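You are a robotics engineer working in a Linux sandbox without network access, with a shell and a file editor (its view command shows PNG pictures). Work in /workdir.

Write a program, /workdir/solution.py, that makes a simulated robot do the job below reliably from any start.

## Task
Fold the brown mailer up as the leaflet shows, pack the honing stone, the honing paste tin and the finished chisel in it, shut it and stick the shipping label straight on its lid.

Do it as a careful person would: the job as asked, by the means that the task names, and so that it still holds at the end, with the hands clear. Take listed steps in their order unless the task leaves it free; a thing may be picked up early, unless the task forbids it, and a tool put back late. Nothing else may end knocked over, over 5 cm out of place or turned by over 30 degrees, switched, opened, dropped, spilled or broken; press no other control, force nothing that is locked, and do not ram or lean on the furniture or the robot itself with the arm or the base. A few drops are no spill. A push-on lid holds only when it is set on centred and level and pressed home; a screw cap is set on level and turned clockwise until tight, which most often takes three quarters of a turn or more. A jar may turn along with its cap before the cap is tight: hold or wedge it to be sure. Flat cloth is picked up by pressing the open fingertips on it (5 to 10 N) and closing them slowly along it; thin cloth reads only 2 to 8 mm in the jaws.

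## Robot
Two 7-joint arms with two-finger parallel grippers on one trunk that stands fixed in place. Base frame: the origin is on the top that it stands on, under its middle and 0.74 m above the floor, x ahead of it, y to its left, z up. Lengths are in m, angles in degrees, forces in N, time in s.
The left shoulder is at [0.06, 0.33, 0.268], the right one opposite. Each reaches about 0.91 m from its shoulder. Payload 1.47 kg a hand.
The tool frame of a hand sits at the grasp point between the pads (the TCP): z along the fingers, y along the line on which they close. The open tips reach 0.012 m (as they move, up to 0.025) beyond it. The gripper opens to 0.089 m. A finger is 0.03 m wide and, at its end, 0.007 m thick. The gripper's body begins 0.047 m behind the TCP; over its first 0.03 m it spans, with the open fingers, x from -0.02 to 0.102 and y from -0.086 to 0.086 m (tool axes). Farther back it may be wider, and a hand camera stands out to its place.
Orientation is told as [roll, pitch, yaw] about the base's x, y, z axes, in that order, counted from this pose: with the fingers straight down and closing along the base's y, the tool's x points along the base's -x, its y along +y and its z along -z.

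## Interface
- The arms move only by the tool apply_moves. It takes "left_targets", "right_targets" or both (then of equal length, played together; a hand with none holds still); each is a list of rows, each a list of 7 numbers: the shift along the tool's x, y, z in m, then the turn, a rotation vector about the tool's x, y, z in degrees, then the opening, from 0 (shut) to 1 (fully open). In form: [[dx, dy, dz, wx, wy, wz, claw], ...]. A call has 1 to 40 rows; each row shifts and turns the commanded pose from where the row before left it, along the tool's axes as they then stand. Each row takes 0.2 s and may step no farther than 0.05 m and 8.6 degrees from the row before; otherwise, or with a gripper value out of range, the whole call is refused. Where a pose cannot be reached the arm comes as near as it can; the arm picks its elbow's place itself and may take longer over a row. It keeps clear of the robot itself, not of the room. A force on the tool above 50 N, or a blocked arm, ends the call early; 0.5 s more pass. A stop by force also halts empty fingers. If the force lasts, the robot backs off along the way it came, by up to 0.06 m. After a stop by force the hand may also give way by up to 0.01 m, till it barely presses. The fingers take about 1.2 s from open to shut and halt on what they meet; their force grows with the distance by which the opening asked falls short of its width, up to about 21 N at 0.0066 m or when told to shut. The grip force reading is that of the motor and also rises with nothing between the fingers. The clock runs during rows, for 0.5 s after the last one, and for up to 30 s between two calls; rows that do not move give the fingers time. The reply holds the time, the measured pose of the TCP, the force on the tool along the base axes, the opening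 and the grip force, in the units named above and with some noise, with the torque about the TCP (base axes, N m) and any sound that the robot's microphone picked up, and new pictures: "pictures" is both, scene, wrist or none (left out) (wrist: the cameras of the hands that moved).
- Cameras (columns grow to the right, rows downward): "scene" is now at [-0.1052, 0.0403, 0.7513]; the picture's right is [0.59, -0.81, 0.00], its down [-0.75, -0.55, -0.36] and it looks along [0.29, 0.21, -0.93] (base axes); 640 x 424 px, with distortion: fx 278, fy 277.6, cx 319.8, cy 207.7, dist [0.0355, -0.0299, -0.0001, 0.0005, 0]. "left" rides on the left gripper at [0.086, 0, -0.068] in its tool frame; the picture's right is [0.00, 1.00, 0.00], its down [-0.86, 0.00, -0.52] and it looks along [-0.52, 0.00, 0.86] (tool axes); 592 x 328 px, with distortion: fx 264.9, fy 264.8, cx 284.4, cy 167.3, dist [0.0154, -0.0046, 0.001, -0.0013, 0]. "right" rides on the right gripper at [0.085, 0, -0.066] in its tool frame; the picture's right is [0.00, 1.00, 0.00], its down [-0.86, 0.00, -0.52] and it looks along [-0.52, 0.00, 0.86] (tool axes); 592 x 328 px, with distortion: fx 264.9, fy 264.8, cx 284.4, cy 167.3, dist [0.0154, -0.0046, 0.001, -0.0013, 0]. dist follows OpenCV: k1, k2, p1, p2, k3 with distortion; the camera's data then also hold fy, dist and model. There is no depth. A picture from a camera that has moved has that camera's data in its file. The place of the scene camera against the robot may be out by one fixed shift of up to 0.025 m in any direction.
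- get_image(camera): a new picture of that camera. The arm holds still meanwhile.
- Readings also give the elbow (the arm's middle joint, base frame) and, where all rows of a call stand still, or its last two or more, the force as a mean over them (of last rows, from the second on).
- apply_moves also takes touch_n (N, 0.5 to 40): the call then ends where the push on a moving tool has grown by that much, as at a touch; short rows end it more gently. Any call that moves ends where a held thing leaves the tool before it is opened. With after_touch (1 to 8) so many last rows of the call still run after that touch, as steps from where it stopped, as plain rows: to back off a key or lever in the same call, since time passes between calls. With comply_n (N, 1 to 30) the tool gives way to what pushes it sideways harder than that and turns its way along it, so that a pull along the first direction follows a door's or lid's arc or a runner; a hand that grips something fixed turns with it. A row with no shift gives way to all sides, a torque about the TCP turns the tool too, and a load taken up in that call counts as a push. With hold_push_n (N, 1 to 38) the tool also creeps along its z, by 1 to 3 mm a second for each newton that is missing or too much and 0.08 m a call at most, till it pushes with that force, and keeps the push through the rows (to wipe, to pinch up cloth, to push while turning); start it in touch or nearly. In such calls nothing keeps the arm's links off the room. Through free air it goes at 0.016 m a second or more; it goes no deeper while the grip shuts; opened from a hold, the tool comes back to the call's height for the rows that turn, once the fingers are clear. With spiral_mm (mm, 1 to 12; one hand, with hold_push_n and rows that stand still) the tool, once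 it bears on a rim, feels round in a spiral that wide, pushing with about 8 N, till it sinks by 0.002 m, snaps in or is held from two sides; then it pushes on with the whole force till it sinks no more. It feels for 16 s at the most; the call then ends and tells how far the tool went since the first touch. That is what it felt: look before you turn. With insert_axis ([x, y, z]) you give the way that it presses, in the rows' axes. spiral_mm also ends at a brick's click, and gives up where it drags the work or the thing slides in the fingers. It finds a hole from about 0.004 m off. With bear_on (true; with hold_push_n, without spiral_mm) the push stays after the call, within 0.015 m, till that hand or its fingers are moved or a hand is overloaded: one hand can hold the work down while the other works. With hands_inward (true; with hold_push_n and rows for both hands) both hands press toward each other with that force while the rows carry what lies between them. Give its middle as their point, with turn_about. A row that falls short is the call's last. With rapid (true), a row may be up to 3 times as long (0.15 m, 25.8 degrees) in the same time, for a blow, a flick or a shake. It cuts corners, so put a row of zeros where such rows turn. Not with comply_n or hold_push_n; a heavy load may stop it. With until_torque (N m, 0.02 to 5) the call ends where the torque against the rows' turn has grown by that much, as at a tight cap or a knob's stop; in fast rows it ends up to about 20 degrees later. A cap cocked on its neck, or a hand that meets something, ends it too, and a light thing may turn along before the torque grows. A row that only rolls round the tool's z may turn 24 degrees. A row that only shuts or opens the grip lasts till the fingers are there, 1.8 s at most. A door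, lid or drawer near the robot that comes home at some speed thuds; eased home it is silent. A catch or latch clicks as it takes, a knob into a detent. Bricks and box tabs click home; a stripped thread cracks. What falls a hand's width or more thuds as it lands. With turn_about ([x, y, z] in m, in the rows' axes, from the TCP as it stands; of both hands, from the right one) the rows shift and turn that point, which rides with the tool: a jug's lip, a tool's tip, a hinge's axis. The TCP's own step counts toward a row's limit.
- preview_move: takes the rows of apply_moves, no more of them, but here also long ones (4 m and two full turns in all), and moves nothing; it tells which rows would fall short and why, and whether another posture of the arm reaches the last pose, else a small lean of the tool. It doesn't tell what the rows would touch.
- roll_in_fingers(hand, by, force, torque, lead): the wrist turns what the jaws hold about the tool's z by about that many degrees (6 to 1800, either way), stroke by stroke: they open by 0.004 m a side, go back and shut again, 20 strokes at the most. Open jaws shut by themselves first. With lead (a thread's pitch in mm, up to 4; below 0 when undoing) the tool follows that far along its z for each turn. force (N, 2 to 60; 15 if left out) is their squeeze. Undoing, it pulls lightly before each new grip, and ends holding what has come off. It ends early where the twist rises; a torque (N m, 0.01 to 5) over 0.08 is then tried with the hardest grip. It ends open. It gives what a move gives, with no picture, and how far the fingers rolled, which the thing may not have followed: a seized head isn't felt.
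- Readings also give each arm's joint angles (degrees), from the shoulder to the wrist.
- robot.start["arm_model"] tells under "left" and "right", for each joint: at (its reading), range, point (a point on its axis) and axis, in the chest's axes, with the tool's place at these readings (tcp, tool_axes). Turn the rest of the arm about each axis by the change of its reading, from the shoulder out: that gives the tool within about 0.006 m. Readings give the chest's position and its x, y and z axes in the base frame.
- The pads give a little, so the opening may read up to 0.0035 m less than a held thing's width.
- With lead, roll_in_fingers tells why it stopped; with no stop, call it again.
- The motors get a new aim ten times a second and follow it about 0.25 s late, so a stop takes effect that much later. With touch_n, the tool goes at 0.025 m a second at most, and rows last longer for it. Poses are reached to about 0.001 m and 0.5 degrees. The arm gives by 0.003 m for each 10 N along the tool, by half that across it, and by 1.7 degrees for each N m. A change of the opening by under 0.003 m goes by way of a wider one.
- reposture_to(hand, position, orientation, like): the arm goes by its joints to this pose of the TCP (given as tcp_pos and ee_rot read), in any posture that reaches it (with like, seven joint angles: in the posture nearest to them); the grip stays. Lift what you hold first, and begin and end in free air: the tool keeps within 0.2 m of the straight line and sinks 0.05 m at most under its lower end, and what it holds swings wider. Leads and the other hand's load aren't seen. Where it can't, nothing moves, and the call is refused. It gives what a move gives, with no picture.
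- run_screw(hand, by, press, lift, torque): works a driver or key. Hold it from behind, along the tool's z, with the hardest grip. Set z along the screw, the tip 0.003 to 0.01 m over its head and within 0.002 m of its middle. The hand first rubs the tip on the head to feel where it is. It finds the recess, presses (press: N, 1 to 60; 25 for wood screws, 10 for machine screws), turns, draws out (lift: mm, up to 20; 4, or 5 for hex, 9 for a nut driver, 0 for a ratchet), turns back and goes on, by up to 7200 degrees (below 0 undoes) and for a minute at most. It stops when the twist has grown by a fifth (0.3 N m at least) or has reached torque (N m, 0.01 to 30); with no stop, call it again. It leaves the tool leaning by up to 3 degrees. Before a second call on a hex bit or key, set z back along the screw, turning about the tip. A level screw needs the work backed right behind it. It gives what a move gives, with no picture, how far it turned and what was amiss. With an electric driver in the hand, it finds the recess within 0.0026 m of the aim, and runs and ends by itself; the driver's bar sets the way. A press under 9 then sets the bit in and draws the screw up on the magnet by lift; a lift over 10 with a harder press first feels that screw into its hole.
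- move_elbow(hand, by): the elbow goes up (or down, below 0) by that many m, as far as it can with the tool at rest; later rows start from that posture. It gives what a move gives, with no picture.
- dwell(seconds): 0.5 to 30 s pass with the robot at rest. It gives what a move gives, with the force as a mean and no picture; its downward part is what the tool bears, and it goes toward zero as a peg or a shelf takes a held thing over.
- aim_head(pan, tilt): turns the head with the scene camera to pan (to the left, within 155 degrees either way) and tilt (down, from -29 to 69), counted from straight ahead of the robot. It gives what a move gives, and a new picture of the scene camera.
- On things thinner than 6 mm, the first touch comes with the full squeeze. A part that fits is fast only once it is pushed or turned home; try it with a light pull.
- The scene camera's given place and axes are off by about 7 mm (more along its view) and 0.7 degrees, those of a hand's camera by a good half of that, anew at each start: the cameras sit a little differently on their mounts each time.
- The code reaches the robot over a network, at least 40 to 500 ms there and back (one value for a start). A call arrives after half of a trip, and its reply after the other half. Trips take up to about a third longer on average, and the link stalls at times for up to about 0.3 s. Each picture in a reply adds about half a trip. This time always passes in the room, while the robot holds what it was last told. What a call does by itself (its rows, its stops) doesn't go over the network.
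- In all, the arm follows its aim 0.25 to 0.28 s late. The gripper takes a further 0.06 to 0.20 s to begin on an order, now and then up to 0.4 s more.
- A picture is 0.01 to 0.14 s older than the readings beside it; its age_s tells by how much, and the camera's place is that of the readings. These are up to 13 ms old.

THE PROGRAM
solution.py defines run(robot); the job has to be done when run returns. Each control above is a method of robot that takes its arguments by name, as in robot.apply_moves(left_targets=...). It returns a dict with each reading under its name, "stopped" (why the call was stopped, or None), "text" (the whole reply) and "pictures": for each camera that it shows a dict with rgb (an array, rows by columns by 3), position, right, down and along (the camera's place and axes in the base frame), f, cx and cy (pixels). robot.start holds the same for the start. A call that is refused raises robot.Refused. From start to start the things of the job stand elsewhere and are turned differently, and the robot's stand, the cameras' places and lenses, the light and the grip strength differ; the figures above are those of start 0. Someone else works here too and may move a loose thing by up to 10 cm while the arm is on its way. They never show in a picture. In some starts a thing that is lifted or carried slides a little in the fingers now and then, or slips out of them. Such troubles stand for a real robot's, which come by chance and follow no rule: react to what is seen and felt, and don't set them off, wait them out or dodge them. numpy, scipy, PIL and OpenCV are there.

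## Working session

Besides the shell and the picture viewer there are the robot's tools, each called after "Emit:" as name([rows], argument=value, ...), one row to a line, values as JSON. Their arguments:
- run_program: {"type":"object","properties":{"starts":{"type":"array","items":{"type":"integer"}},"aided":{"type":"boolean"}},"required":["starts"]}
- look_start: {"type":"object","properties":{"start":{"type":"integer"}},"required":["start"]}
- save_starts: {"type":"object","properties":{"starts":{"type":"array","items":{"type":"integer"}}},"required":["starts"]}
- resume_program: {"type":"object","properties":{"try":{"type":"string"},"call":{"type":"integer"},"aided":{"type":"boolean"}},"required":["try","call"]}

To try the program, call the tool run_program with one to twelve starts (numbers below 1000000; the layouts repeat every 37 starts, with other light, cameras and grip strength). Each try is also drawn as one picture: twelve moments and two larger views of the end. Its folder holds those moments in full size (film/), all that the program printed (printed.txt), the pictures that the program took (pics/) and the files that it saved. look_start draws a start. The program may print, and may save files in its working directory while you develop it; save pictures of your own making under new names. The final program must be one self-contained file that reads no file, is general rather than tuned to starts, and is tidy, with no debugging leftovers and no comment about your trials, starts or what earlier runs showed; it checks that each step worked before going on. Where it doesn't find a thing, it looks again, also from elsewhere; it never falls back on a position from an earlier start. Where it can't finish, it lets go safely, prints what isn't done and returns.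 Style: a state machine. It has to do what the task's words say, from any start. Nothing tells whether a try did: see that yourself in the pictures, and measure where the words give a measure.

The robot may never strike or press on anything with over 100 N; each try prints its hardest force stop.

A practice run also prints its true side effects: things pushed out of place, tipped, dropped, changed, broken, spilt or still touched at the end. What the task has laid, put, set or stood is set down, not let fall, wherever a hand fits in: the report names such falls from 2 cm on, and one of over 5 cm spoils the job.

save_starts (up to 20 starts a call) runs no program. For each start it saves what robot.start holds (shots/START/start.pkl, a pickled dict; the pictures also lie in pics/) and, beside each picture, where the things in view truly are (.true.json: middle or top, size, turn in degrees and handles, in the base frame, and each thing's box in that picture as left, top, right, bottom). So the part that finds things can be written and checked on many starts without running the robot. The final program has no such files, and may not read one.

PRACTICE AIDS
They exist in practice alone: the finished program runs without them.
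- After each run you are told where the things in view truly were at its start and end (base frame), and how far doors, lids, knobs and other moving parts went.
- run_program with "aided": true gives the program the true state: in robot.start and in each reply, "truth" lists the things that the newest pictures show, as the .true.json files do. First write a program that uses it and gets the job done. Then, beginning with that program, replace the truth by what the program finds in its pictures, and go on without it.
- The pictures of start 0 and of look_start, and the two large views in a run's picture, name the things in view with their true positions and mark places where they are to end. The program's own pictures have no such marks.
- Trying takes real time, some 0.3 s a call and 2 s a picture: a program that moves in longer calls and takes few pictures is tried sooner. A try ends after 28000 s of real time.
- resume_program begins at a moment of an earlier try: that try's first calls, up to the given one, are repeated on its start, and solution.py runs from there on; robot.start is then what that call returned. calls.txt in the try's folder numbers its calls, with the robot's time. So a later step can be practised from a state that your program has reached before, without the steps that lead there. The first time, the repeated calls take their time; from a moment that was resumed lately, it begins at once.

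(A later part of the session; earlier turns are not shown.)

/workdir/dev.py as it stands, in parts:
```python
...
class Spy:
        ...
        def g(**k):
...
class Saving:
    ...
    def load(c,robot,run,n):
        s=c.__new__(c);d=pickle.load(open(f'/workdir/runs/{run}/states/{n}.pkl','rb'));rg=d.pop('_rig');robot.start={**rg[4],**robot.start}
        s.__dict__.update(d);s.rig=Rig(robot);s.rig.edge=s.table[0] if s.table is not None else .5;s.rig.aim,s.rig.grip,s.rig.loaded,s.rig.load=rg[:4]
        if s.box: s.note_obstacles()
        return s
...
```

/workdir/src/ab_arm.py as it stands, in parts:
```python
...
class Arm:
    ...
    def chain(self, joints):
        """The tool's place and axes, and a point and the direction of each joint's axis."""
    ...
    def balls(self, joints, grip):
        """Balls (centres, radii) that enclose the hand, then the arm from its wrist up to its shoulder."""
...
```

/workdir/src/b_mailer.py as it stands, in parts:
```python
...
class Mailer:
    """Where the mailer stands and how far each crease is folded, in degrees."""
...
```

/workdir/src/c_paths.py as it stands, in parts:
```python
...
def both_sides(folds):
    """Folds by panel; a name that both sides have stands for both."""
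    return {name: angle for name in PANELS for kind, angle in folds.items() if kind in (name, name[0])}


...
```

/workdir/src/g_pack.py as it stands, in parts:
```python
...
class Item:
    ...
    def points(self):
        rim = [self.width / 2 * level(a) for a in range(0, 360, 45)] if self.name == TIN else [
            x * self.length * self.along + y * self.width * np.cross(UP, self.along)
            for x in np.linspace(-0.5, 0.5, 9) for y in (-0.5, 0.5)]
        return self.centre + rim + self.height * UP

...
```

```bash
cd /workdir; cat > tools/part.sh <<'E'
#!/bin/bash
# part.sh run from to
cd /workdir; python3 tools/short.py runs/$1/log.txt 1 ${W:-200} | awk -v a=$2 -v b=$3 '/^#/{n=substr($1,2)+0} n>=a && n<=b' | grep -v "pic $" | sed 's/reposture_to/R/; s/swing:[0-9]*<travel:[0-9]*/sw/; s/travel<go:[0-9]*/tr/; s/snap:[0-9]*<//'
E
chmod +x tools/part.sh; tools/part.sh 067_start8 29 92; tools/part.sh 067_start19 84 104
```

```text
PLAN 25.8 1 0 1 li(0.32,0.16,10,s1,0.26) wa(0.32,0.16,0,s-1,0.45) e(0.32,0.16,-10,s1,0.08) e(0.32,0.16,0,s-1,0.03) si(0.32,0.16,0,s1,0.02) w(0.30,0.24,-20,s1,0.22) w(0.32,0.24,10,s-1,0.24) tu(0.32,0.2
STEP (raise_front_wall,) after call 29
#30 74s sw R r[211 168.1 56.9] 
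#31 76s tr r[211.4 168.4 42.4] w0.0 
#32 78s press<hold_down:63 r[210.3 168.2 27.5] F-0.3,-0.4,1.5 row 5 (right hand): touch
#33 79s push<press:265 r[211.1 169.7 27] F-3.9,-11,27 
#34 80s push<press:269 r[211.1 169.5 27] F-3.6,-4.7,26 
#35 81s push<press:269 
#39 84s sw R l[346.2 264.9 81.4] 
#40 86s tr l[345.2 265.7 36.9] w0.0 
#41 88s pry:19<raise_front_wall:42 l[345.1 265.7 24.2] row 4 (left hand): touch
#42 90s pry:24<raise_front_wall:42 l[340.9 261.8 25.4] row 6 (left hand): touch
#43 91s pry:24<raise_front_wall:42 l[341.1 261.9 24.5] row 4 (left hand): touch
#44 92s push<pry:30 l[340.8 261.8 24.6] F6,8,1.3 
#45 94s push<pry:30 l[340.7 261.5 24.7] F10,11,0.6 
#46 96s push<pry:32 l[327.8 254.3 66.4] F7,7,2.6 {front=41} 
#47 97s pry:33<raise_front_wall:42 l[345.8 266.6 63.1] {front=15} 
#51 99s let_go:21<reach:47 l[347 264.4 92.1] 
#52 102s sw R l[316.5 286.1 77.1] 
#53 104s tr l[318.4 288.2 31.1] w28.6 
#54 105s raise_front_wall:48 l[308.7 280.7 32.5] 
#55 107s raise_front_wall:49 l[270.8 259.8 57.2] F4.8,2.0,1.1 w29.5 {front=61} 
#56 109s raise_front_wall:50 l[278.4 263.8 51.2] F1.8,0.2,-1.9 w17.9 {front=57} 
#57 110s set_grip<raise_front_wall:51 l[278.3 264.4 51.8] F1.5,1.1,0.3 w2.8 {front=64} 
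#58 111s let_go:21<stand_by:26 r[211.7 164.4 60] 
#59 112s travel<stand_by:31 r[211.2 149.5 67.4] 
#60 114s sw R r[295.8 7.3 302.9] 
#61 117s sw R r[404.5 37.7 270.9] 
STEP (start_back_wall,) after call 64
#65 121s carry:68<bring:89 l[397.6 233.5 51.9] F-0.8,-0.1,1.8 box(323 160 2 10 0) 
#69 124s start_back_wall:69 l[396.6 233.5 51.9] F-1.6,1.1,4.4 
#70 126s sw R r[189 57.7 58.6] 
#71 127s tr r[189.4 56.8 42.6] 
#72 129s start_back_wall:71 r[189.5 60.1 29.6] F-0.9,-1.6,3.9 
#73 134s start_back_wall:72 l[352.8 226.2 137.2] F-1.5,-0.4,-1.5 w3.4 r[190.2 61.4 29.9] F0.8,1.5,2.6 {front=44 back=23 lid=11} box(301 157 48 10 34) 
#74 136s let_go:21<start_back_wall:73 r[196.6 16.8 223] box(303 158 49 10 35) 
#75 138s start_back_wall:74 l[396.9 234.6 51.9] F-0.7,1.0,4.0 w2.9 {front=65 back=9} box(323 161 2 10 0) 
#76 140s sw R r[428 27.2 270.9] 
#80 143s carry:68<bring:89 l[409.4 218.7 52.3] box(324 159 2 1 0) 
#84 144s set_grip<let_go:19 l[409.3 218.6 52.3] w27.0 {front=47 back=14} box(322 159 13 1 11) 
#85 145s let_go:21<start_back_wall:78 l[431.7 219.1 106.5] {back=15} box(325 158 18 -1 15) 
STEP (start_back_wall,) after call 88
#89 148s sw R l[473 215.9 91.3] 
#90 149s tr l[450.7 215.9 69.9] w36.0 
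#91 152s grasp:54<start_back_wall:64 l[424.7 215.6 40.7] box(322 159 19 0 16) 
#92 153s set_grip<grasp:56 l[424.9 215.4 40.6] w0.1 
trouble: the front wall was not caught
#84 140s carry:68<bring:89 r[396.7 -233.2 52.2] F-1.2,0.0,4.1 box(322 -161 2 -10 0) 
#88 144s start_back_wall:69 r[394.8 -233.5 52.5] F-0.5,0.4,3.3 box(320 -161 2 -10 0) 
#89 146s sw R l[187 -58.6 58.5] r[395.2 -233.6 52.6] F0.3,0.0,3.8 
#90 147s tr l[186.8 -59.1 44.4] 
#91 148s start_back_wall:71 l[186.8 -61.5 29.8] F-0.2,1.5,3.2 
#92 154s start_back_wall:72 r[351.4 -226.1 139] F-2.0,1.2,-1.1 w3.4 {front=44 back=25 lid=10} box(300 -158 48 -9 35) 
#93 155s let_go:21<start_back_wall:73 l[193.5 -20.4 225.7] 
#94 157s start_back_wall:74 r[395.6 -232.6 52] F-0.8,-0.4,4.0 w2.7 {front=64 back=9} box(320 -160 2 -9 0) 
#95 160s sw R l[426.1 -27.4 271.3] 
#99 162s carry:68<bring:89 r[406.2 -259.6 52.2] F-2.5,4.2,3.9 w4.7 {back=7} box(326 -193 2 -5 0) 
#103 165s set_grip<let_go:19 r[406.2 -259.9 52.6] w27.0 {front=47 back=13} box(323 -192 13 -6 10) right hand out of reach,approached as far as the arm can: row 1 (row 1: the arm cant take that pose fr
trouble: a move ended early: out of reach
#104 166s travel<stand_by:31 r[431.6 -260.6 104.2] box(328 -192 18 -4 15) 
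```

```bash
cd /workdir; tools/part.sh 067_start33 61 125; tools/part.sh 067_start5 69 146; grep "^#103" runs/067_start19/log.txt | cut -c250-; grep -A12 "def start_back" v/old/*.py | head -5; ls v/old
```

```text
#61 119s carry:68<bring:89 l[399.4 205.3 52.7] box(339 120 2 20 0) 
#65 122s start_back_wall:69 l[398.9 205.4 52.1] F-1.9,0.4,3.7 
#66 124s sw R r[224.1 -3.8 58.4] 
#67 125s tr r[224.9 -4.8 42.4] 
#68 126s start_back_wall:71 r[223.7 -1.3 29.9] F-0.5,0.0,2.6 
#69 132s start_back_wall:72 l[356.5 189.4 137.3] F-1.9,-0.1,-1.1 r[224.7 -1.1 30] F0.7,0.4,3.3 {front=44 back=24 lid=10} box(318 113 48 19 34) 
#70 133s let_go:21<start_back_wall:73 r[236.7 -42.6 224] box(320 113 48 20 35) 
#71 135s start_back_wall:74 l[400.8 204.9 51.5] F-1.4,0.0,7 {front=64} box(340 120 2 20 0) 
#72 137s sw R r[444 -13.1 270.7] 
#76 140s set_grip<let_go:19 l[401.3 205.2 51.6] w26.8 {front=47} box(338 119 3 20 2) 
#77 140s let_go:21<start_back_wall:78 l[421.1 212.3 106] box(338 119 2 21 0) 
STEP (crease_front_wall,) after call 80
#81 144s sw R l[442.4 252.7 270.2] 
#85 148s sw R r[417.4 -64.8 66.4] {lid=9} 
#86 149s tr r[418 -64.8 35.6] 
#87 151s press<hold_down:63 r[417.8 -65.2 24.9] row 4 (right hand): touch
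#88 152s push<press:265 r[417.9 -64.9 23.7] F-4.3,-4.1,17 
#89 154s push<press:269 r[417.8 -65 23.7] F-0.4,0.6,16 
#93 156s sw R l[487.4 135 73.4] 
#94 159s tr l[486.9 81.4 48.7] w0.0 
#95 162s crease_front_wall:96 l[394.3 47 67.9] F7,3.7,4.5 r[417.1 -65.3 23.6] F-2.3,0.0,18 {-front ear=-3 front=138 +front ear=-3} box(333 117 2 22 0) 
#96 164s push<crease_front_wall:101 l[391.2 45.4 63.1] F2.8,8,14 {-front ear=-13 front=144 +front ear=-13} 
#97 165s push<crease_front_wall:101 l[389.2 43.8 58.5] F2.8,11,23 {-front ear=-25 front=148 +front ear=-25} 
#98 167s push<crease_front_wall:101 l[387 42.9 54.7] F2.6,12,28 {-front ear=-38 front=153 +front ear=-38} 
#99 168s push<crease_front_wall:101 l[383.2 41.7 45.8] F4.2,11,27 {-front ear=-69 front=162 +front ear=-69} 
#100 171s crease_front_wall:102 l[440.2 65.5 57.3] {-front ear=-34 front=90 +front ear=-34} 
#101 173s let_go:21<stand_by:26 l[440.3 66.3 118.1] 
#102 174s sw R l[442.1 252.6 270.8] 
STEP (raise_back_wall,) after call 105
#109 178s sw R l[226.3 -46.3 207.3] 
#110 180s sw R l[168.7 -91.9 135.4] 
#111 181s tr l[168.1 -92.7 61] 
#112 187s raise_back_wall:111 l[346 26.6 80.9] F0.1,-0.3,2.3 {-lid wing=2 lid=13 back=129} 
#113 189s raise_back_wall:112 l[345.6 28 67.5] F-0.4,-1.8,8 {-back ear=-3 back=138 lid=12} 
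#114 193s raise_back_wall:113 l[241.3 -61.3 152.8] {-back ear=-1 lid=10 back=67} 
#115 194s let_go:21<raise_back_wall:114 r[425.1 -95.4 53] 
#116 194s raise_back_wall:115 l[222.5 -68.3 152.4] 
#117 195s travel<stand_by:31 r[424.9 -95.9 69] 
#118 199s sw R r[436.9 -16 271.1] 
#119 200s let_go:21<stand_by:26 l[223.1 -68.1 182.5] 
#120 202s sw R l[212.6 58.2 313.2] 
#121 203s sw R l[327.7 148 332.9] 
#122 205s sw R l[437.7 250.3 269.7] 
STEP (fold_ears,1) after call 125
#69 154s start_back_wall:69 r[442.4 -233.5 52.1] F0.3,-0.8,2.3 
#70 157s sw R l[234.3 -58.4 58.8] 
#71 158s tr l[235 -57.6 43.9] 
#72 160s start_back_wall:71 l[233.9 -61 30] F0.7,0.4,2.4 
#73 165s start_back_wall:72 l[234.7 -61.3 30] F0.5,-0.1,3.0 r[398.4 -225.7 138.4] w3.3 {front=44 back=24 lid=11} box(347 -157 48 -9 35) 
#74 167s let_go:21<start_back_wall:73 l[240.6 -20.3 223.5] F0.5,0.4,-1.3 box(349 -157 49 -10 35) 
#75 170s start_back_wall:74 r[442.9 -233.1 51.9] F-1.3,-1.3,4.0 w2.7 {front=64} box(369 -160 2 -10 0) 
#76 172s sw R l[474 -27 271] 
#80 177s carry:68<bring:89 r[454.7 -219.7 52] F0.8,0.7,1.8 box(369 -160 2 0 0) 
#84 180s set_grip<let_go:19 r[453.6 -219.8 50.8] w26.7 {front=47} box(363 -160 2 -1 1) 
#85 182s let_go:21<start_back_wall:78 r[478.9 -220.3 106.2] 
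STEP (crease_front_wall,) after call 88
#89 188s sw R r[467.4 -293.2 271.2] 
#93 194s sw R l[376 40 66.7] {lid=9} 
#94 195s tr l[376.6 40.8 37.3] 
#95 197s press<hold_down:63 l[377.1 41.2 24.6] F-0.1,0.8,1.8 row 4 (left hand): touch
#96 199s push<press:265 l[376.9 40.2 23.8] F-5.0,4.3,18 
#97 201s push<press:269 l[376.7 40.3 23.8] F1.2,-1.6,17 
#101 205s sw R r[492.8 -75.5 107.9] 
#102 207s tr r[493.6 -75 48.2] w0.1 
#103 211s crease_front_wall:96 r[393.3 -74.1 68.2] F7,-2.6,4.4 {+front ear=-3 front=138 -front ear=-3} box(359 -161 2 -2 0) 
#104 213s push<crease_front_wall:101 r[389.3 -73.6 62.8] F4.2,-4.3,16 {+front ear=-14 front=144 -front ear=-14} 
#105 215s push<crease_front_wall:101 r[387.8 -72.4 57.6] F4.3,-6,24 {+front ear=-27 front=149 -front ear=-27} 
#106 216s push<crease_front_wall:101 r[385.1 -72.1 52.9] F6,-7,27 {+front ear=-43 front=154 -front ear=-43} 
#107 218s push<crease_front_wall:101 r[381.2 -72.3 44.4] F14,-5,28 {+front ear=-76 front=163 -front ear=-76} 
#108 221s crease_front_wall:102 r[436.2 -77.9 52.1] {+front ear=-37 front=100 -front ear=-37} 
#109 223s let_go:21<stand_by:26 r[436 -75.7 112] {front=92} 
#110 225s sw R r[468.1 -294.4 270.5] 
STEP (raise_back_wall,) after call 113
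#117 232s sw R r[203.9 -98 207.3] 
#118 234s sw R r[133.6 -21.1 135.8] 
#119 236s tr r[133.6 -21.1 60.9] 
#120 242s raise_back_wall:111 r[340.8 -72.7 80.8] F-0.7,0.5,2.5 {+lid wing=2 lid=15 back=129} 
#121 244s raise_back_wall:112 r[340.9 -73.7 66.8] F-1.0,0.5,9 {+back ear=-4 back=138 lid=13} 
#122 248s raise_back_wall:113 r[209.6 -25.7 154] {lid=12 back=70} 
#123 250s let_go:21<raise_back_wall:114 l[373.5 74.4 54.6] 
#124 251s raise_back_wall:115 r[190 -24.9 153.7] 
#125 255s sw R l[463.9 -28.1 270.7] 
#126 256s let_go:21<stand_by:26 r[189.5 -25.7 184] 
#127 260s sw R r[219.7 -126.6 217.9] box(360 -163 2 -2 0) 
#128 262s sw R r[464.3 -296 270.4] box(609 -112 -618 -4 123) heard: thud
#129 0s look:89 pic box(661 -102 -651 -10 137)
STEP (fold_ears,1) after call 131
#132 268s sw R l[371.9 560.4 305.2] 
#136 272s sw R r[709 -165.6 130.7] 
#137 275s tr r[709.9 -164.4 86.6] w36.0 
#138 278s grasp:54<bring:86 r[713.2 -150.5 48.8] 
#139 280s set_grip<grasp:56 r[713.3 -150.5 48.9] w0.0 
trouble: the front wall was not caught
#140 282s set_grip<let_go:19 r[713.3 -150.5 48.9] w35.8 
#141 284s let_go:21<recover:74 r[705.3 -175.8 113.1] 
#142 286s sw R 
#143 290s sw R r[371.5 -560.1 305.1] 
STEP (fold_ears,1) after call 146
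e from this posture; short by 0.0 m and 3.0 degrees)
a_core.py
ab_arm.py
ac_rig.py
b_mailer.py
dev.py
e_fold.py
f_room.py
g_pack.py
h_label.py
```

```bash
cd /workdir; cat > v/t.py <<'E'
import sys;sys.path.insert(0,'/workdir')
from dev import *
R=pickle.load(open('runs/067_start5/rec.pkl','rb'));st=pickle.load(open('shots/5/start.pkl','rb'));a=Arm('right',st)
box=Mailer((.360,-.163),-2,both_sides({'front':92,'front ear':-37,'back':70,'lid':12}));T=spatial.cKDTree(box.points(.004))
for n in (127,128):
    q0,q1=(np.radians(R[k][2]['right_joint angles']) for k in (n-1,n));print(np.degrees(q0).round(),np.degrees(q1).round(),np.round(R[n][1]['like']),R[n][2]['time_s']-R[n-1][2]['time_s'])
    Q=np.linspace(q0,q1,12);c,r=a.balls(Q,0);g=T.query(c)[0]-r;print(g.min(1).round(3),g.argmin(1));print(a.chain(Q)[0].T.round(3))
E
python3 v/t.py; grep "^#12[78]" runs/067_start5/log.txt | cut -c1-600
```

```text
[ 69. -24.  -2. 148.  -1.  56. -20.] [ 44. -30.   5. 145.   5.  79.  48.] [ 43. -30.   6. 145.   5.  79.  47.] 3.6999999999999886
[ 0.031  0.019  0.009  0.001 -0.004 -0.003 -0.001  0.002  0.006  0.01   0.013  0.014] [3 2 2 2 2 2 2 2 2 2 1 1]
[[ 0.19   0.195  0.2    0.205  0.208  0.212  0.214  0.217  0.218  0.219  0.22   0.22 ]
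 [-0.026 -0.035 -0.044 -0.053 -0.063 -0.072 -0.081 -0.091 -0.1   -0.109 -0.118 -0.127]
 [ 0.184  0.187  0.19   0.192  0.195  0.198  0.201  0.205  0.208  0.211  0.215  0.218]]
[ 44. -30.   5. 145.   5.  79.  48.] [ -1.  -6.  -2. 115.  12.  81.  47.] [ -2.  -6.  -0. 115.  12.  81.  47.] 2.0
[ 0.014 -0.008 -0.01   0.014  0.039  0.063  0.088  0.112  0.135  0.143  0.139  0.135] [ 1  6  0  0  0  0  0  0  0 28 28 28]
[[ 0.22   0.242  0.265  0.289  0.313  0.337  0.361  0.384  0.406  0.427  0.446  0.464]
 [-0.127 -0.128 -0.133 -0.14  -0.149 -0.162 -0.177 -0.195 -0.216 -0.24  -0.266 -0.295]
 [ 0.218  0.225  0.232  0.238  0.243  0.248  0.253  0.257  0.261  0.265  0.268  0.27 ]]
#127 260s swing:156<travel:147 reposture_to r[ 219.7 -126.6  217.9] F=[-0.2, -0.3, 0.2] w=0.1 {'lid': 11.5, '+lid wing': 1.4, 'back': 70.1, '+front ear': -37.3, 'front': 92.0}[([0.36, -0.163, 0.002], 88.0, 0)] 
#128 262s swing:156<travel:147 reposture_to r[ 464.3 -296.   270.4] F=[-0.8, -0.8, -0.3] w=0.1 {}[([0.609, -0.112, -0.618], 86.0, 123)] heard: thud
```

```bash
cd /workdir; cat > v/t.py <<'E'
import sys;sys.path.insert(0,'/workdir')
from dev import *
st=pickle.load(open('shots/5/start.pkl','rb'));A={h:Arm(h,st) for h in HANDS}
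R=pickle.load(open('runs/067_start19/rec.pkl','rb'))
for n in (94,99,103): print(n,R[n][2]['right_joint angles'],R[n][2]['right_ee_rot'],R[n][2]['right_ft_torque'])
rows=[]
for f in glob.glob('runs/067_*/rec.pkl'):
    R=pickle.load(open(f,'rb'));last=R[0][2]
    for n,(name,k,r) in enumerate(R):
        if name=='reposture_to':
            h=k['hand'];q0,q1=vec(*last[h+'_joint angles']),vec(*r[h+'_joint angles']);P=A[h].chain(np.radians(np.linspace(q0,q1,20)))[0]
            rows.append((r['time_s']-last['time_s'],np.abs(q1-q0).max(),np.linalg.norm(np.diff(P,axis=0),axis=1).sum(),np.abs(q1-k['like']).max(),n,int(f.split('start')[1].split('/')[0]),R[n-1][0]=='get_image'))
        if 'time_s' in r and name!='get_image': last=r
rows=np.array(rows);ex=rows[:,0]-np.maximum(rows[:,1]/48,rows[:,2]/.33)
print(len(rows),np.percentile(ex,[0,10,25,50,75,90,100]),np.percentile(rows[:,3],[50,90,99,100]))
m=rows[:,6]==0;print(np.percentile(ex[m],[0,10,25,50,75,90,100]));print(np.c_[rows,ex][m][np.argsort(-ex[m])[:12]].round(2))
E
python3 v/t.py; tools/part.sh 067_start33 426 503
```

```text
94 [9.9, 13.1, 1.3, 131.6, 9.9, 59.7, -76.3] [-25.5, 0.1, -99.4] [-0.06, 0.28, 0.06]
99 [8.4, 14.4, 0.4, 129.6, 5.2, 61.1, -83.1] [-25.3, 0.2, -91.7] [0.13, 0.32, -0.97]
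103 [8.4, 14.7, 0.2, 129.1, 5.4, 61.7, -81.9] [-25.8, -0.2, -93.1] [0.03, 0.01, 0.0]
197 [ 0.3084  0.7671  0.9188  1.2     1.7104  2.6199 28.3   ] [ 1.1595  4.4086 16.8615 19.6229]
[0.3084 0.7167 0.8031 0.9488 1.2958 1.5685 5.8521]
[[  7.3   69.5    0.09   2.22  59.     5.     0.     5.85]
 [  3.1   27.5    0.18   0.61  79.    19.     0.     2.53]
 [  3.7   68.     0.11   1.21 127.     5.     0.     2.28]
 [  4.8  125.7    0.17   2.52 412.    33.     0.     2.18]
 [  2.9   43.4    0.37   1.34 348.    33.     0.     1.79]
 [  3.6   90.4    0.59  17.    24.    33.     0.     1.72]
 [  3.    63.     0.33   0.54  23.    33.     0.     1.69]
 [  2.3   30.5    0.19   0.35 120.    33.     0.     1.66]
 [  2.6   36.6    0.31   0.75 374.    33.     0.     1.66]
 [  4.1  118.5    0.29   1.7   50.    19.     0.     1.63]
 [  2.3   32.9    0.13   0.44 469.    33.     0.     1.61]
 [  3.7  101.5    0.57   0.82 143.     5.     0.     1.59]]
STEP (shut,) after call 426
#427 602s let_go:21<stand_by:26 r[407.5 136.9 135.3] 
#428 604s sw R r[472.5 29.3 270.9] 
#432 607s sw R l[266.2 172.9 302.3] 
#433 609s sw R l[210.8 171.1 254.5] 
#434 610s tr l[211.3 170.7 225.7] w41.8 
#435 613s shut:182 l[382.6 172.8 183.9] F-0.3,-1.8,3.0 {tuck flap=75 lid=38} 
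#439 619s sw R l[382.2 172.9 183.6] F0.7,0.0,3.2 r[388.3 -74.6 260.3] 
#440 621s sw R r[253.3 90.3 226.9] 
#441 622s sw R r[258.7 125.5 104.5] 
#442 624s tr r[268 135.5 61.2] w61.9 
#443 625s shut:185 r[285.9 136.2 62.6] F-4.2,-0.3,2.0 w62.4 {tuck flap=79 back=86 lid=36} box(370 162 2 1 0) 
#447 629s shut:188 l[414.4 173 124.6] F3.6,-0.1,3.1 w42.4 r[286.8 136 62.4] F-3.0,0.0,1.1 {tuck flap=99 lid=63 +lid wing=88} 
#448 630s shut:189 l[419.6 173.1 116] F0.8,-0.1,2.4 {tuck flap=95 back=88 lid=66 front=84} row 5 (left hand): touch
trouble: the tuck met the front wall
#449 631s let_go:21<recover:74 r[269.7 118.7 138.2] 
#450 632s let_go:21<recover:74 l[433.5 172.4 142.4] F0.6,-0.9,2.5 w44.5 {tuck flap=59 lid=52} box(347 160 2 3 0) row 2 (left hand): the held thing left the tool
#451 634s let_go:21<recover:74 l[448 174.1 166.3] w41.7 {lid=36 tuck flap=53 +lid wing=86} 
#452 635s travel<stand_by:31 l[446.9 174.5 197.1] 
#453 637s sw R l[474.6 295.9 270.9] 
#454 641s sw R r[306.8 61.4 247.1] 
#455 643s sw R r[474.9 29 270.9] 
STEP (shut,) after call 458
#462 647s sw R l[346.3 170.3 221.9] 
#463 648s tr l[346.2 170.6 207.1] 
#464 651s shut:182 l[364.3 171.6 185.1] F1.6,0.1,2.1 {tuck flap=61 lid=40} 
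#468 659s sw R r[383.3 -76.5 260.6] {-lid wing=87} 
#469 661s sw R r[310.9 23.9 231.2] 
#470 663s sw R r[288.1 45.5 167] 
#471 664s sw R r[238.8 118.5 104.6] 
#472 665s tr r[246.2 129.9 60.3] 
#473 667s shut:185 r[266.5 130.3 61.1] F-1.5,-1.1,0.6 
#477 670s shut:188 l[395.3 175.3 127.2] F8,1.9,6 w42.8 {tuck flap=88 lid=67 +lid wing=88} 
#478 672s shut:189 l[400.4 175.9 117.6] F1.5,0.1,1.2 w41.6 r[264.3 130.1 60.8] F-2.8,0.6,-0.8 {tuck flap=73 lid=74} row 5 (left hand): touch
trouble: the tuck met the front wall
#479 673s let_go:21<recover:74 r[249.1 112.6 138.7] {tuck flap=62} box(340 160 2 5 0) 
#480 674s let_go:21<recover:74 l[427.9 179.4 170.5] {tuck flap=53 lid=43} 
#481 675s travel<stand_by:31 l[427.2 179.8 201] 
#482 678s sw R l[452.6 294.6 270.9] 
#483 682s sw R r[288.1 54.5 246.5] 
#484 684s sw R r[453.1 27.5 271] 
STEP (shut,) after call 487
#491 686s sw R l[405.1 220.4 205.1] 
#492 688s tr l[407.2 220.2 84.4] F1.3,1.3,1.9 w35.6 {tuck flap=63 front=85 lid=82} box(318 153 2 12 0) 
#493 691s grasp:54<bring:86 l[405.1 205 46.8] {front=90 tuck flap=67 lid=74 -lid wing=89} box(300 143 2 16 0) 
#494 692s set_grip<grasp:56 l[405 205.1 46.9] w0.1 {tuck flap=60} 
trouble: the front wall was not caught
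#495 694s set_grip<let_go:19 l[405.4 205 46.3] w35.9 {lid=68} box(289 140 2 21 0) 
#496 695s let_go:21<recover:74 l[407 232.1 111.8] {tuck flap=53 lid=48} 
#497 696s travel<stand_by:31 l[406.7 231.5 200.8] 
#498 698s sw R l[444.5 293.9 270.6] 
not done: shut
#502 699s sw R l[403.4 273.2 270.1] 
#503 700s sw R r[404.3 6.3 270.8] 
```

```bash
cd /workdir; wc -l src/*.py dev.py tools/*; cat src/a_core.py src/ab_arm.py
```

```text
   144 src/a_core.py
   139 src/ab_arm.py
   269 src/ac_rig.py
   118 src/b_mailer.py
   177 src/c_paths.py
    89 src/d_handling.py
   240 src/e_fold.py
   169 src/f_room.py
   199 src/g_pack.py
    92 src/h_label.py
     3 src/i_seeing.py
    76 src/k_job.py
   113 dev.py
    24 tools/draw.py
    89 tools/fake.py
     4 tools/last.sh
    32 tools/layouts.py
    18 tools/mont.py
     3 tools/part.sh
    29 tools/short.py
     3 tools/sub.py
  2030 total
import re

import cv2
import numpy as np
from scipy import ndimage, optimize, spatial
from scipy.spatial.transform import Rotation

HANDS = ("left", "right")
EX, EY, UP = np.eye(3)
SPAN = 0.089                        # full opening of a gripper
HOME_AXES = np.diag([-1.0, 1.0, -1.0])
SHOULDER = {"left": np.array([0.06, 0.33, 0.268]), "right": np.array([0.06, -0.33, 0.268])}
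STILL = [(None,)]                   # a waypoint that stays where it is


class Failed(Exception):
    """A step could not be done, or its check showed that it did not work."""


class NoWay(Failed):
    """No free way was found for a hand."""


# ---------------------------------------------------------------- geometry

def vec(*values):
    return np.array(values, float)


def unit(v):
    return np.asarray(v, float) / np.linalg.norm(v)


def turn(axis, degrees):
    return Rotation.from_rotvec(np.radians(degrees) * unit(axis)).as_matrix()


def sin(degrees):
    return np.sin(np.radians(degrees))


def cos(degrees):
    return np.cos(np.radians(degrees))


def heading(v):
    return float(np.degrees(np.arctan2(v[1], v[0])))


def wrap(degrees, period=360.0):
    return (degrees + period / 2) % period - period / 2


def angle_between(a, b):
    return np.degrees(Rotation.from_matrix(a.T @ b).magnitude())


def keyframes(table, count):
    """Evenly spaced rows between the rows of a table."""
    table = np.array(table, float)
    at = np.linspace(0, len(table) - 1, count)
    return np.stack([np.interp(at, np.arange(len(table)), column) for column in table.T], 1)


def level(degrees):
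    """The level direction with that heading."""
    return vec(cos(degrees), sin(degrees), 0)


def framed(x, z):
    return np.stack([x, np.cross(z, x), z], 1)


def tool_axes(camera_side, lean_to=None, lean=0.0):
    """Fingers down, camera toward camera_side, then the wrist leaned toward lean_to."""
    axes = framed(level(heading(camera_side)), -UP)
    return axes if lean_to is None else turn(np.cross(UP, lean_to), lean) @ axes


def tip_reach(grip):
    """How far the fingertips stand beyond the TCP at this opening."""
    return np.interp(grip, [0, .12, .25, .38, .5, .62, .75, .88, 1],
                     [24.3, 24.9, 25.1, 24.8, 23.8, 22.1, 19.6, 16.2, 12.3]) / 1000


def tip_offset(axes, grip, side=None):
    """From the TCP to midway between the tips, or to the pad's end of the finger that lies toward side."""
    across = 0.0 if side is None else np.sign(axes[:, 1] @ side) * grip * SPAN / 2
    return axes @ vec(0, across, tip_reach(grip))


def tip_at(point, axes, grip, side=None):
    """The waypoint that puts that tip at point."""
    return point - tip_offset(axes, grip, side), axes, grip


def moved(waypoint, by):
    return waypoint[0] + by, *waypoint[1:]


def backed(waypoint, by):
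    """That waypoint, drawn back along the fingers."""
    return moved(waypoint, -by * waypoint[1][:, 2])


def turned(waypoint, pivot, rotation):
    return pivot + rotation @ (waypoint[0] - pivot), rotation @ waypoint[1], *waypoint[2:]


def view(target, bearing, distance, slant):
    """The waypoint at which a hand's camera looks at target from that bearing, slant degrees off the vertical."""
    axes = tool_axes(level(bearing), level(bearing), slant - 31)
    eye = target + distance * (sin(slant) * level(bearing) + cos(slant) * UP)
    return eye - axes @ vec(0.086, 0, -0.068), axes, None


def parked(hand):
    """Well out to its side, a hand looks down on that part of the table."""
    return view(vec(0.2, 0.48 * side_of(hand), 0), 25 * side_of(hand), 0.46, 38)


def hand_points(grip):
    """Points on the fingers and the body of a hand, in its tool frame."""
    half, reach = grip * SPAN * 500, tip_reach(grip) * 1000
    finger = [(x, half + y, s) for x in (-15, -5, 5, 15) for y in (0, 6) for s in range(0, 39, 2)]
    back = [(half + 13, s) for s in range(8, 49, 2)] + [(half + 13 + 3.5 * k, 48 + k) for k in range(1, 11)]
    finger += [(x, y, s) for x in (-7, 7) for y, s in back + [(half + 48, 65), (half + 48, 72)]]
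    points = [(x, side * y, reach - s) for x, y, s in finger for side in (1, -1)]
    for xs, y, zs in (((-28, 37), 52, (-46, -156)), ((-55, -30), 18, (-81, -118)), ((72, 115), 20, (-64, -101))):
        points += [(x, across, z) for x in np.linspace(*xs, 4) for across in np.linspace(-y, y, 5) for z in np.linspace(*zs, 6)]
    return np.array(points) / 1000


def other(hand):
    return "right" if hand == "left" else "left"


def side_of(hand):
    return 1 if hand == "left" else -1


def near_hand(side):
    """The hand on that side of the mailer."""
    return "left" if side > 0 else "right"


# ---------------------------------------------------------------- the arms

def column(x, y, radius, top):
    return np.array([(x + radius * cos(a), y + radius * sin(a), z)
                     for a in range(0, 360, 30) for z in np.arange(0, top, 0.025)])


TRUNK = np.vstack([column(-0.014, 0, 0.055, 0.6)] + [column(*SHOULDER[hand][:2], 0.063, 0.33) for hand in HANDS])
LEAFLET = np.array([(-0.52 - 0.4 * z, y, z) for y in np.arange(-0.5, 0.51, 0.04) for z in np.arange(0, 0.3, 0.04)])
BACK_PANEL = -0.71                  # these two are counted from the table's front edge
HAND_BALLS, UPPER_ARM_BALLS = 16, 6


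def trunk_gap(points):
    """How far points are from the feet of the mast and the arms."""
    feet = np.array([(-0.014, 0, 0.055), (*SHOULDER["left"][:2], 0.063), (*SHOULDER["right"][:2], 0.063)])
    return (np.linalg.norm(points[..., None, :2] - feet[:, :2], axis=-1) - feet[:, 2]).min(-1)


def hand_balls(grip):
    """Balls that enclose a hand: centre in its tool frame and radius."""
    half = grip * SPAN / 2
    pairs = [(0, half + 0.004, 0.012, 0.017), (0, half + 0.009, -0.015, 0.017), (0, half + 0.035, -0.045, 0.02),
             (0, 0.022, -0.07, 0.038), (0, 0.018, -0.125, 0.04)]
    return np.array(pairs + [(x, -y, z, r) for x, y, z, r in pairs]
                    + [(-0.04, 0, -0.1, 0.027), (0.094, 0, -0.082, 0.03), (0.06, 0, -0.105, 0.015),
                       (0, 0, -0.175, 0.045), (0, 0, -0.225, 0.045), (0, 0, -0.262, 0.045)])


def balls_gap(first, second):
    """The least distance between two sets of balls, each (centres, radii), for every posture."""
    apart = np.linalg.norm(first[0][..., :, None, :] - second[0][..., None, :, :], axis=-1)
    return (apart - first[1][:, None] - second[1]).min((-2, -1))


class Arm:
    """The joints of one arm, from the robot's model of it. Angles are in radians, many postures at a time."""

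    def __init__(self, hand, start):
        model, chest = start["arm_model"][hand], vec(*start["chest position"])
        self.hand, self.zero, self.limits = hand, np.radians(model["at"]), np.radians(model["range"])
        self.points, self.directions = np.array(model["point"]) + chest, np.array([unit(axis) for axis in model["axis"]])
        self.tcp, self.axes = np.array(model["tcp"]) + chest, np.array(model["tool_axes"]).T
        self.crosses = np.array([np.cross(np.eye(3), axis) for axis in self.directions])

    def chain(self, joints):
        """The tool's place and axes, and a point and the direction of each joint's axis."""
        change = (joints - self.zero)[..., None, None]
        turns = np.eye(3) + np.sin(change) * self.crosses + (1 - np.cos(change)) * (self.crosses @ self.crosses)
        points, directions = np.empty((2, len(joints), 7, 3))
        rotation, shift = np.eye(3), 0
        for k in range(7):
            points[:, k], directions[:, k] = rotation @ self.points[k] + shift, rotation @ self.directions[k]
            rotation = rotation @ turns[:, k]
            shift = points[:, k] - rotation @ self.points[k]
        return rotation @ self.tcp + shift, rotation @ self.axes, points, directions

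    def step(self, joints, positions, axes, free):
        """The least change of the joints toward these poses, as the robot picks it, and how far off they were."""
        at, now, points, directions = self.chain(joints)
        error = np.hstack([positions - at, 0.15 * np.cross(now, axes, axis=-2).sum(-1)])
        jacobian = np.concatenate([np.cross(directions, at[:, None] - points), 0.3 * directions], 2) * np.asarray(free)[..., None]
        change = (jacobian @ np.linalg.solve(jacobian.transpose(0, 2, 1) @ jacobian + 1e-4 * np.eye(6), error[..., None]))[..., 0]
        return change / np.maximum(1, np.abs(change).max(1, keepdims=True) / 0.5), np.linalg.norm(error, axis=1)

    def follow(self, joints, poses):
        """From each of these postures: it and those that the arm goes through on the poses, and which poses it reaches."""
        postures, reached = [joints], []
        for position, axes, *_ in poses:
            for _ in range(8):
                change, off = self.step(joints, position[None], axes[None], np.ones(7))
                free = (joints + change > self.limits[:, 0]) & (joints + change < self.limits[:, 1])
                if not free.all():
                    change = self.step(joints, position[None], axes[None], free)[0]
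                joints = np.clip(joints + change, *self.limits.T)
                if off.max() < 0.004:
                    break
            postures.append(joints)
            reached.append(off < 0.004)
        return np.stack(postures, 1), np.stack(reached, 1)

    def natural(self, positions, axes, swivel=0.0):
        """The elbow-up postures for these poses, with the upper arm turned by swivel, and how far each falls short."""
        knees = positions - 0.247 * axes[..., 2] - SHOULDER[self.hand]
        joints = np.tile(np.radians(vec(0, -10, 0, 120, 0, 70, 0)), (len(positions), 1))
        joints[:, 2] = np.radians(swivel)
        joints[:, 0] = np.arctan2(knees[:, 1], knees[:, 0]) * self.directions[0, 2] - joints[:, 2]
        for _ in range(12):
            _, now, _, directions = self.chain(joints)
            joints[:, 6] += np.arctan2((np.cross(now, axes, axis=-2).sum(-1) * directions[:, 6]).sum(1),
                                       (now * axes)[..., :2].sum((1, 2)))
            change, off = self.step(joints, positions, axes, vec(1, 1, 0, 1, 1, 1, 1))
            joints += change
            joints[:, :6] = np.clip(joints[:, :6], *self.limits[:6].T)
        joints[:, 6] = wrap(joints[:, 6], 2 * np.pi)
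        return joints, off

    def sample(self, ends, count):
        """Postures with the hand somewhere about and above its places in these two, the nearer ones first."""
        chance, (places, axes) = np.random.default_rng(0), self.chain(ends)[:2]
        scatter, part = np.linspace(0.3, 1, count)[:, None], np.clip(chance.uniform(-0.6, 1.6, (count, 1)), 0, 1)
        places = places[0] + (places[1] - places[0]) * part + scatter * chance.normal((0.04, 0, 0.08), 0.13, (count, 3))
        places[:, 2] = np.clip(places[:, 2], 0.06, 0.4)
        leans = Rotation.from_rotvec(scatter * chance.normal(0, 0.3, (count, 3))).as_matrix()
        joints = self.natural(places, leans @ axes[part[:, 0].round().astype(int)], chance.normal(0, 15, count))[0]
        joints[:, 6] = np.interp(chance.uniform(-0.7, 1.7, count), (0, 1), ends[:, 6])
        return joints

    def stops(self, first, last):
        """The postures to stop at on the straight way, so that the hand's path bows little between them."""
        places = self.chain(np.linspace(first, last, 12))[0]
        bow = np.linalg.norm(places - np.linspace(places[0], places[-1], 12), axis=1).max()
        if bow < 0.14 and places[:, 2].min() > places[[0, -1], 2].min() - 0.03:
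            return [last]
        return self.stops(first, (first + last) / 2) + self.stops((first + last) / 2, last)

    def balls(self, joints, grip):
        """Balls (centres, radii) that enclose the hand, then the arm from its wrist up to its shoulder."""
        at, axes, points, directions = self.chain(joints)
        shoulder, arm_end, elbow, wrist = points[:, 1], points[:, 2], points[:, 3], points[:, 4]
        forearm, aside = side_of(self.hand) * directions[:, 4], side_of(self.hand) * directions[:, 5]
        links = [(wrist, 0.05), (wrist + 0.05 * aside, 0.042), (wrist + 0.05 * aside + 0.07 * forearm, 0.035)]
        links += [(wrist + back * forearm, 0.05) for back in (0.14, 0.21, 0.27, 0.33)]
        links += [(elbow + side * 0.045 * directions[:, 3], 0.06) for side in (1, -1)]
        links += [(shoulder + (arm_end - shoulder) * part, 0.06) for part in (0.8, 0.55, 0.3)]
        links += [(shoulder + side * 0.055 * directions[:, 1], 0.06) for side in (1, -1)]
        links += [(shoulder + (arm_end - shoulder) * 0.25 - side_of(self.hand) * 0.07 * directions[:, 1], 0.05)]
        hand = hand_balls(grip)
        centres = np.concatenate([at[:, None] + hand[:, :3] @ axes.transpose(0, 2, 1), np.stack([c for c, _ in links], 1)], 1)
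        return centres, np.r_[hand[:, 3], [radius for _, radius in links]]

    def ease(self, joints, balls, edge):
        """How far postures are from the back panel and the table, from folding up the arm and from its stops."""
        centres, radii = balls[0][:, HAND_BALLS:], balls[1][HAND_BALLS:]
        stops = np.minimum(joints - self.limits[:, 0], self.limits[:, 1] - joints).min(1)
        return np.min([(centres[..., 0] - radii).min(1) - edge - BACK_PANEL, (centres[..., 2] - radii).min(1) - 0.04,
                       np.linalg.norm(centres[:, 0] - SHOULDER[self.hand], axis=1) - 0.15, 0.25 * stops - 0.01], axis=0)
```

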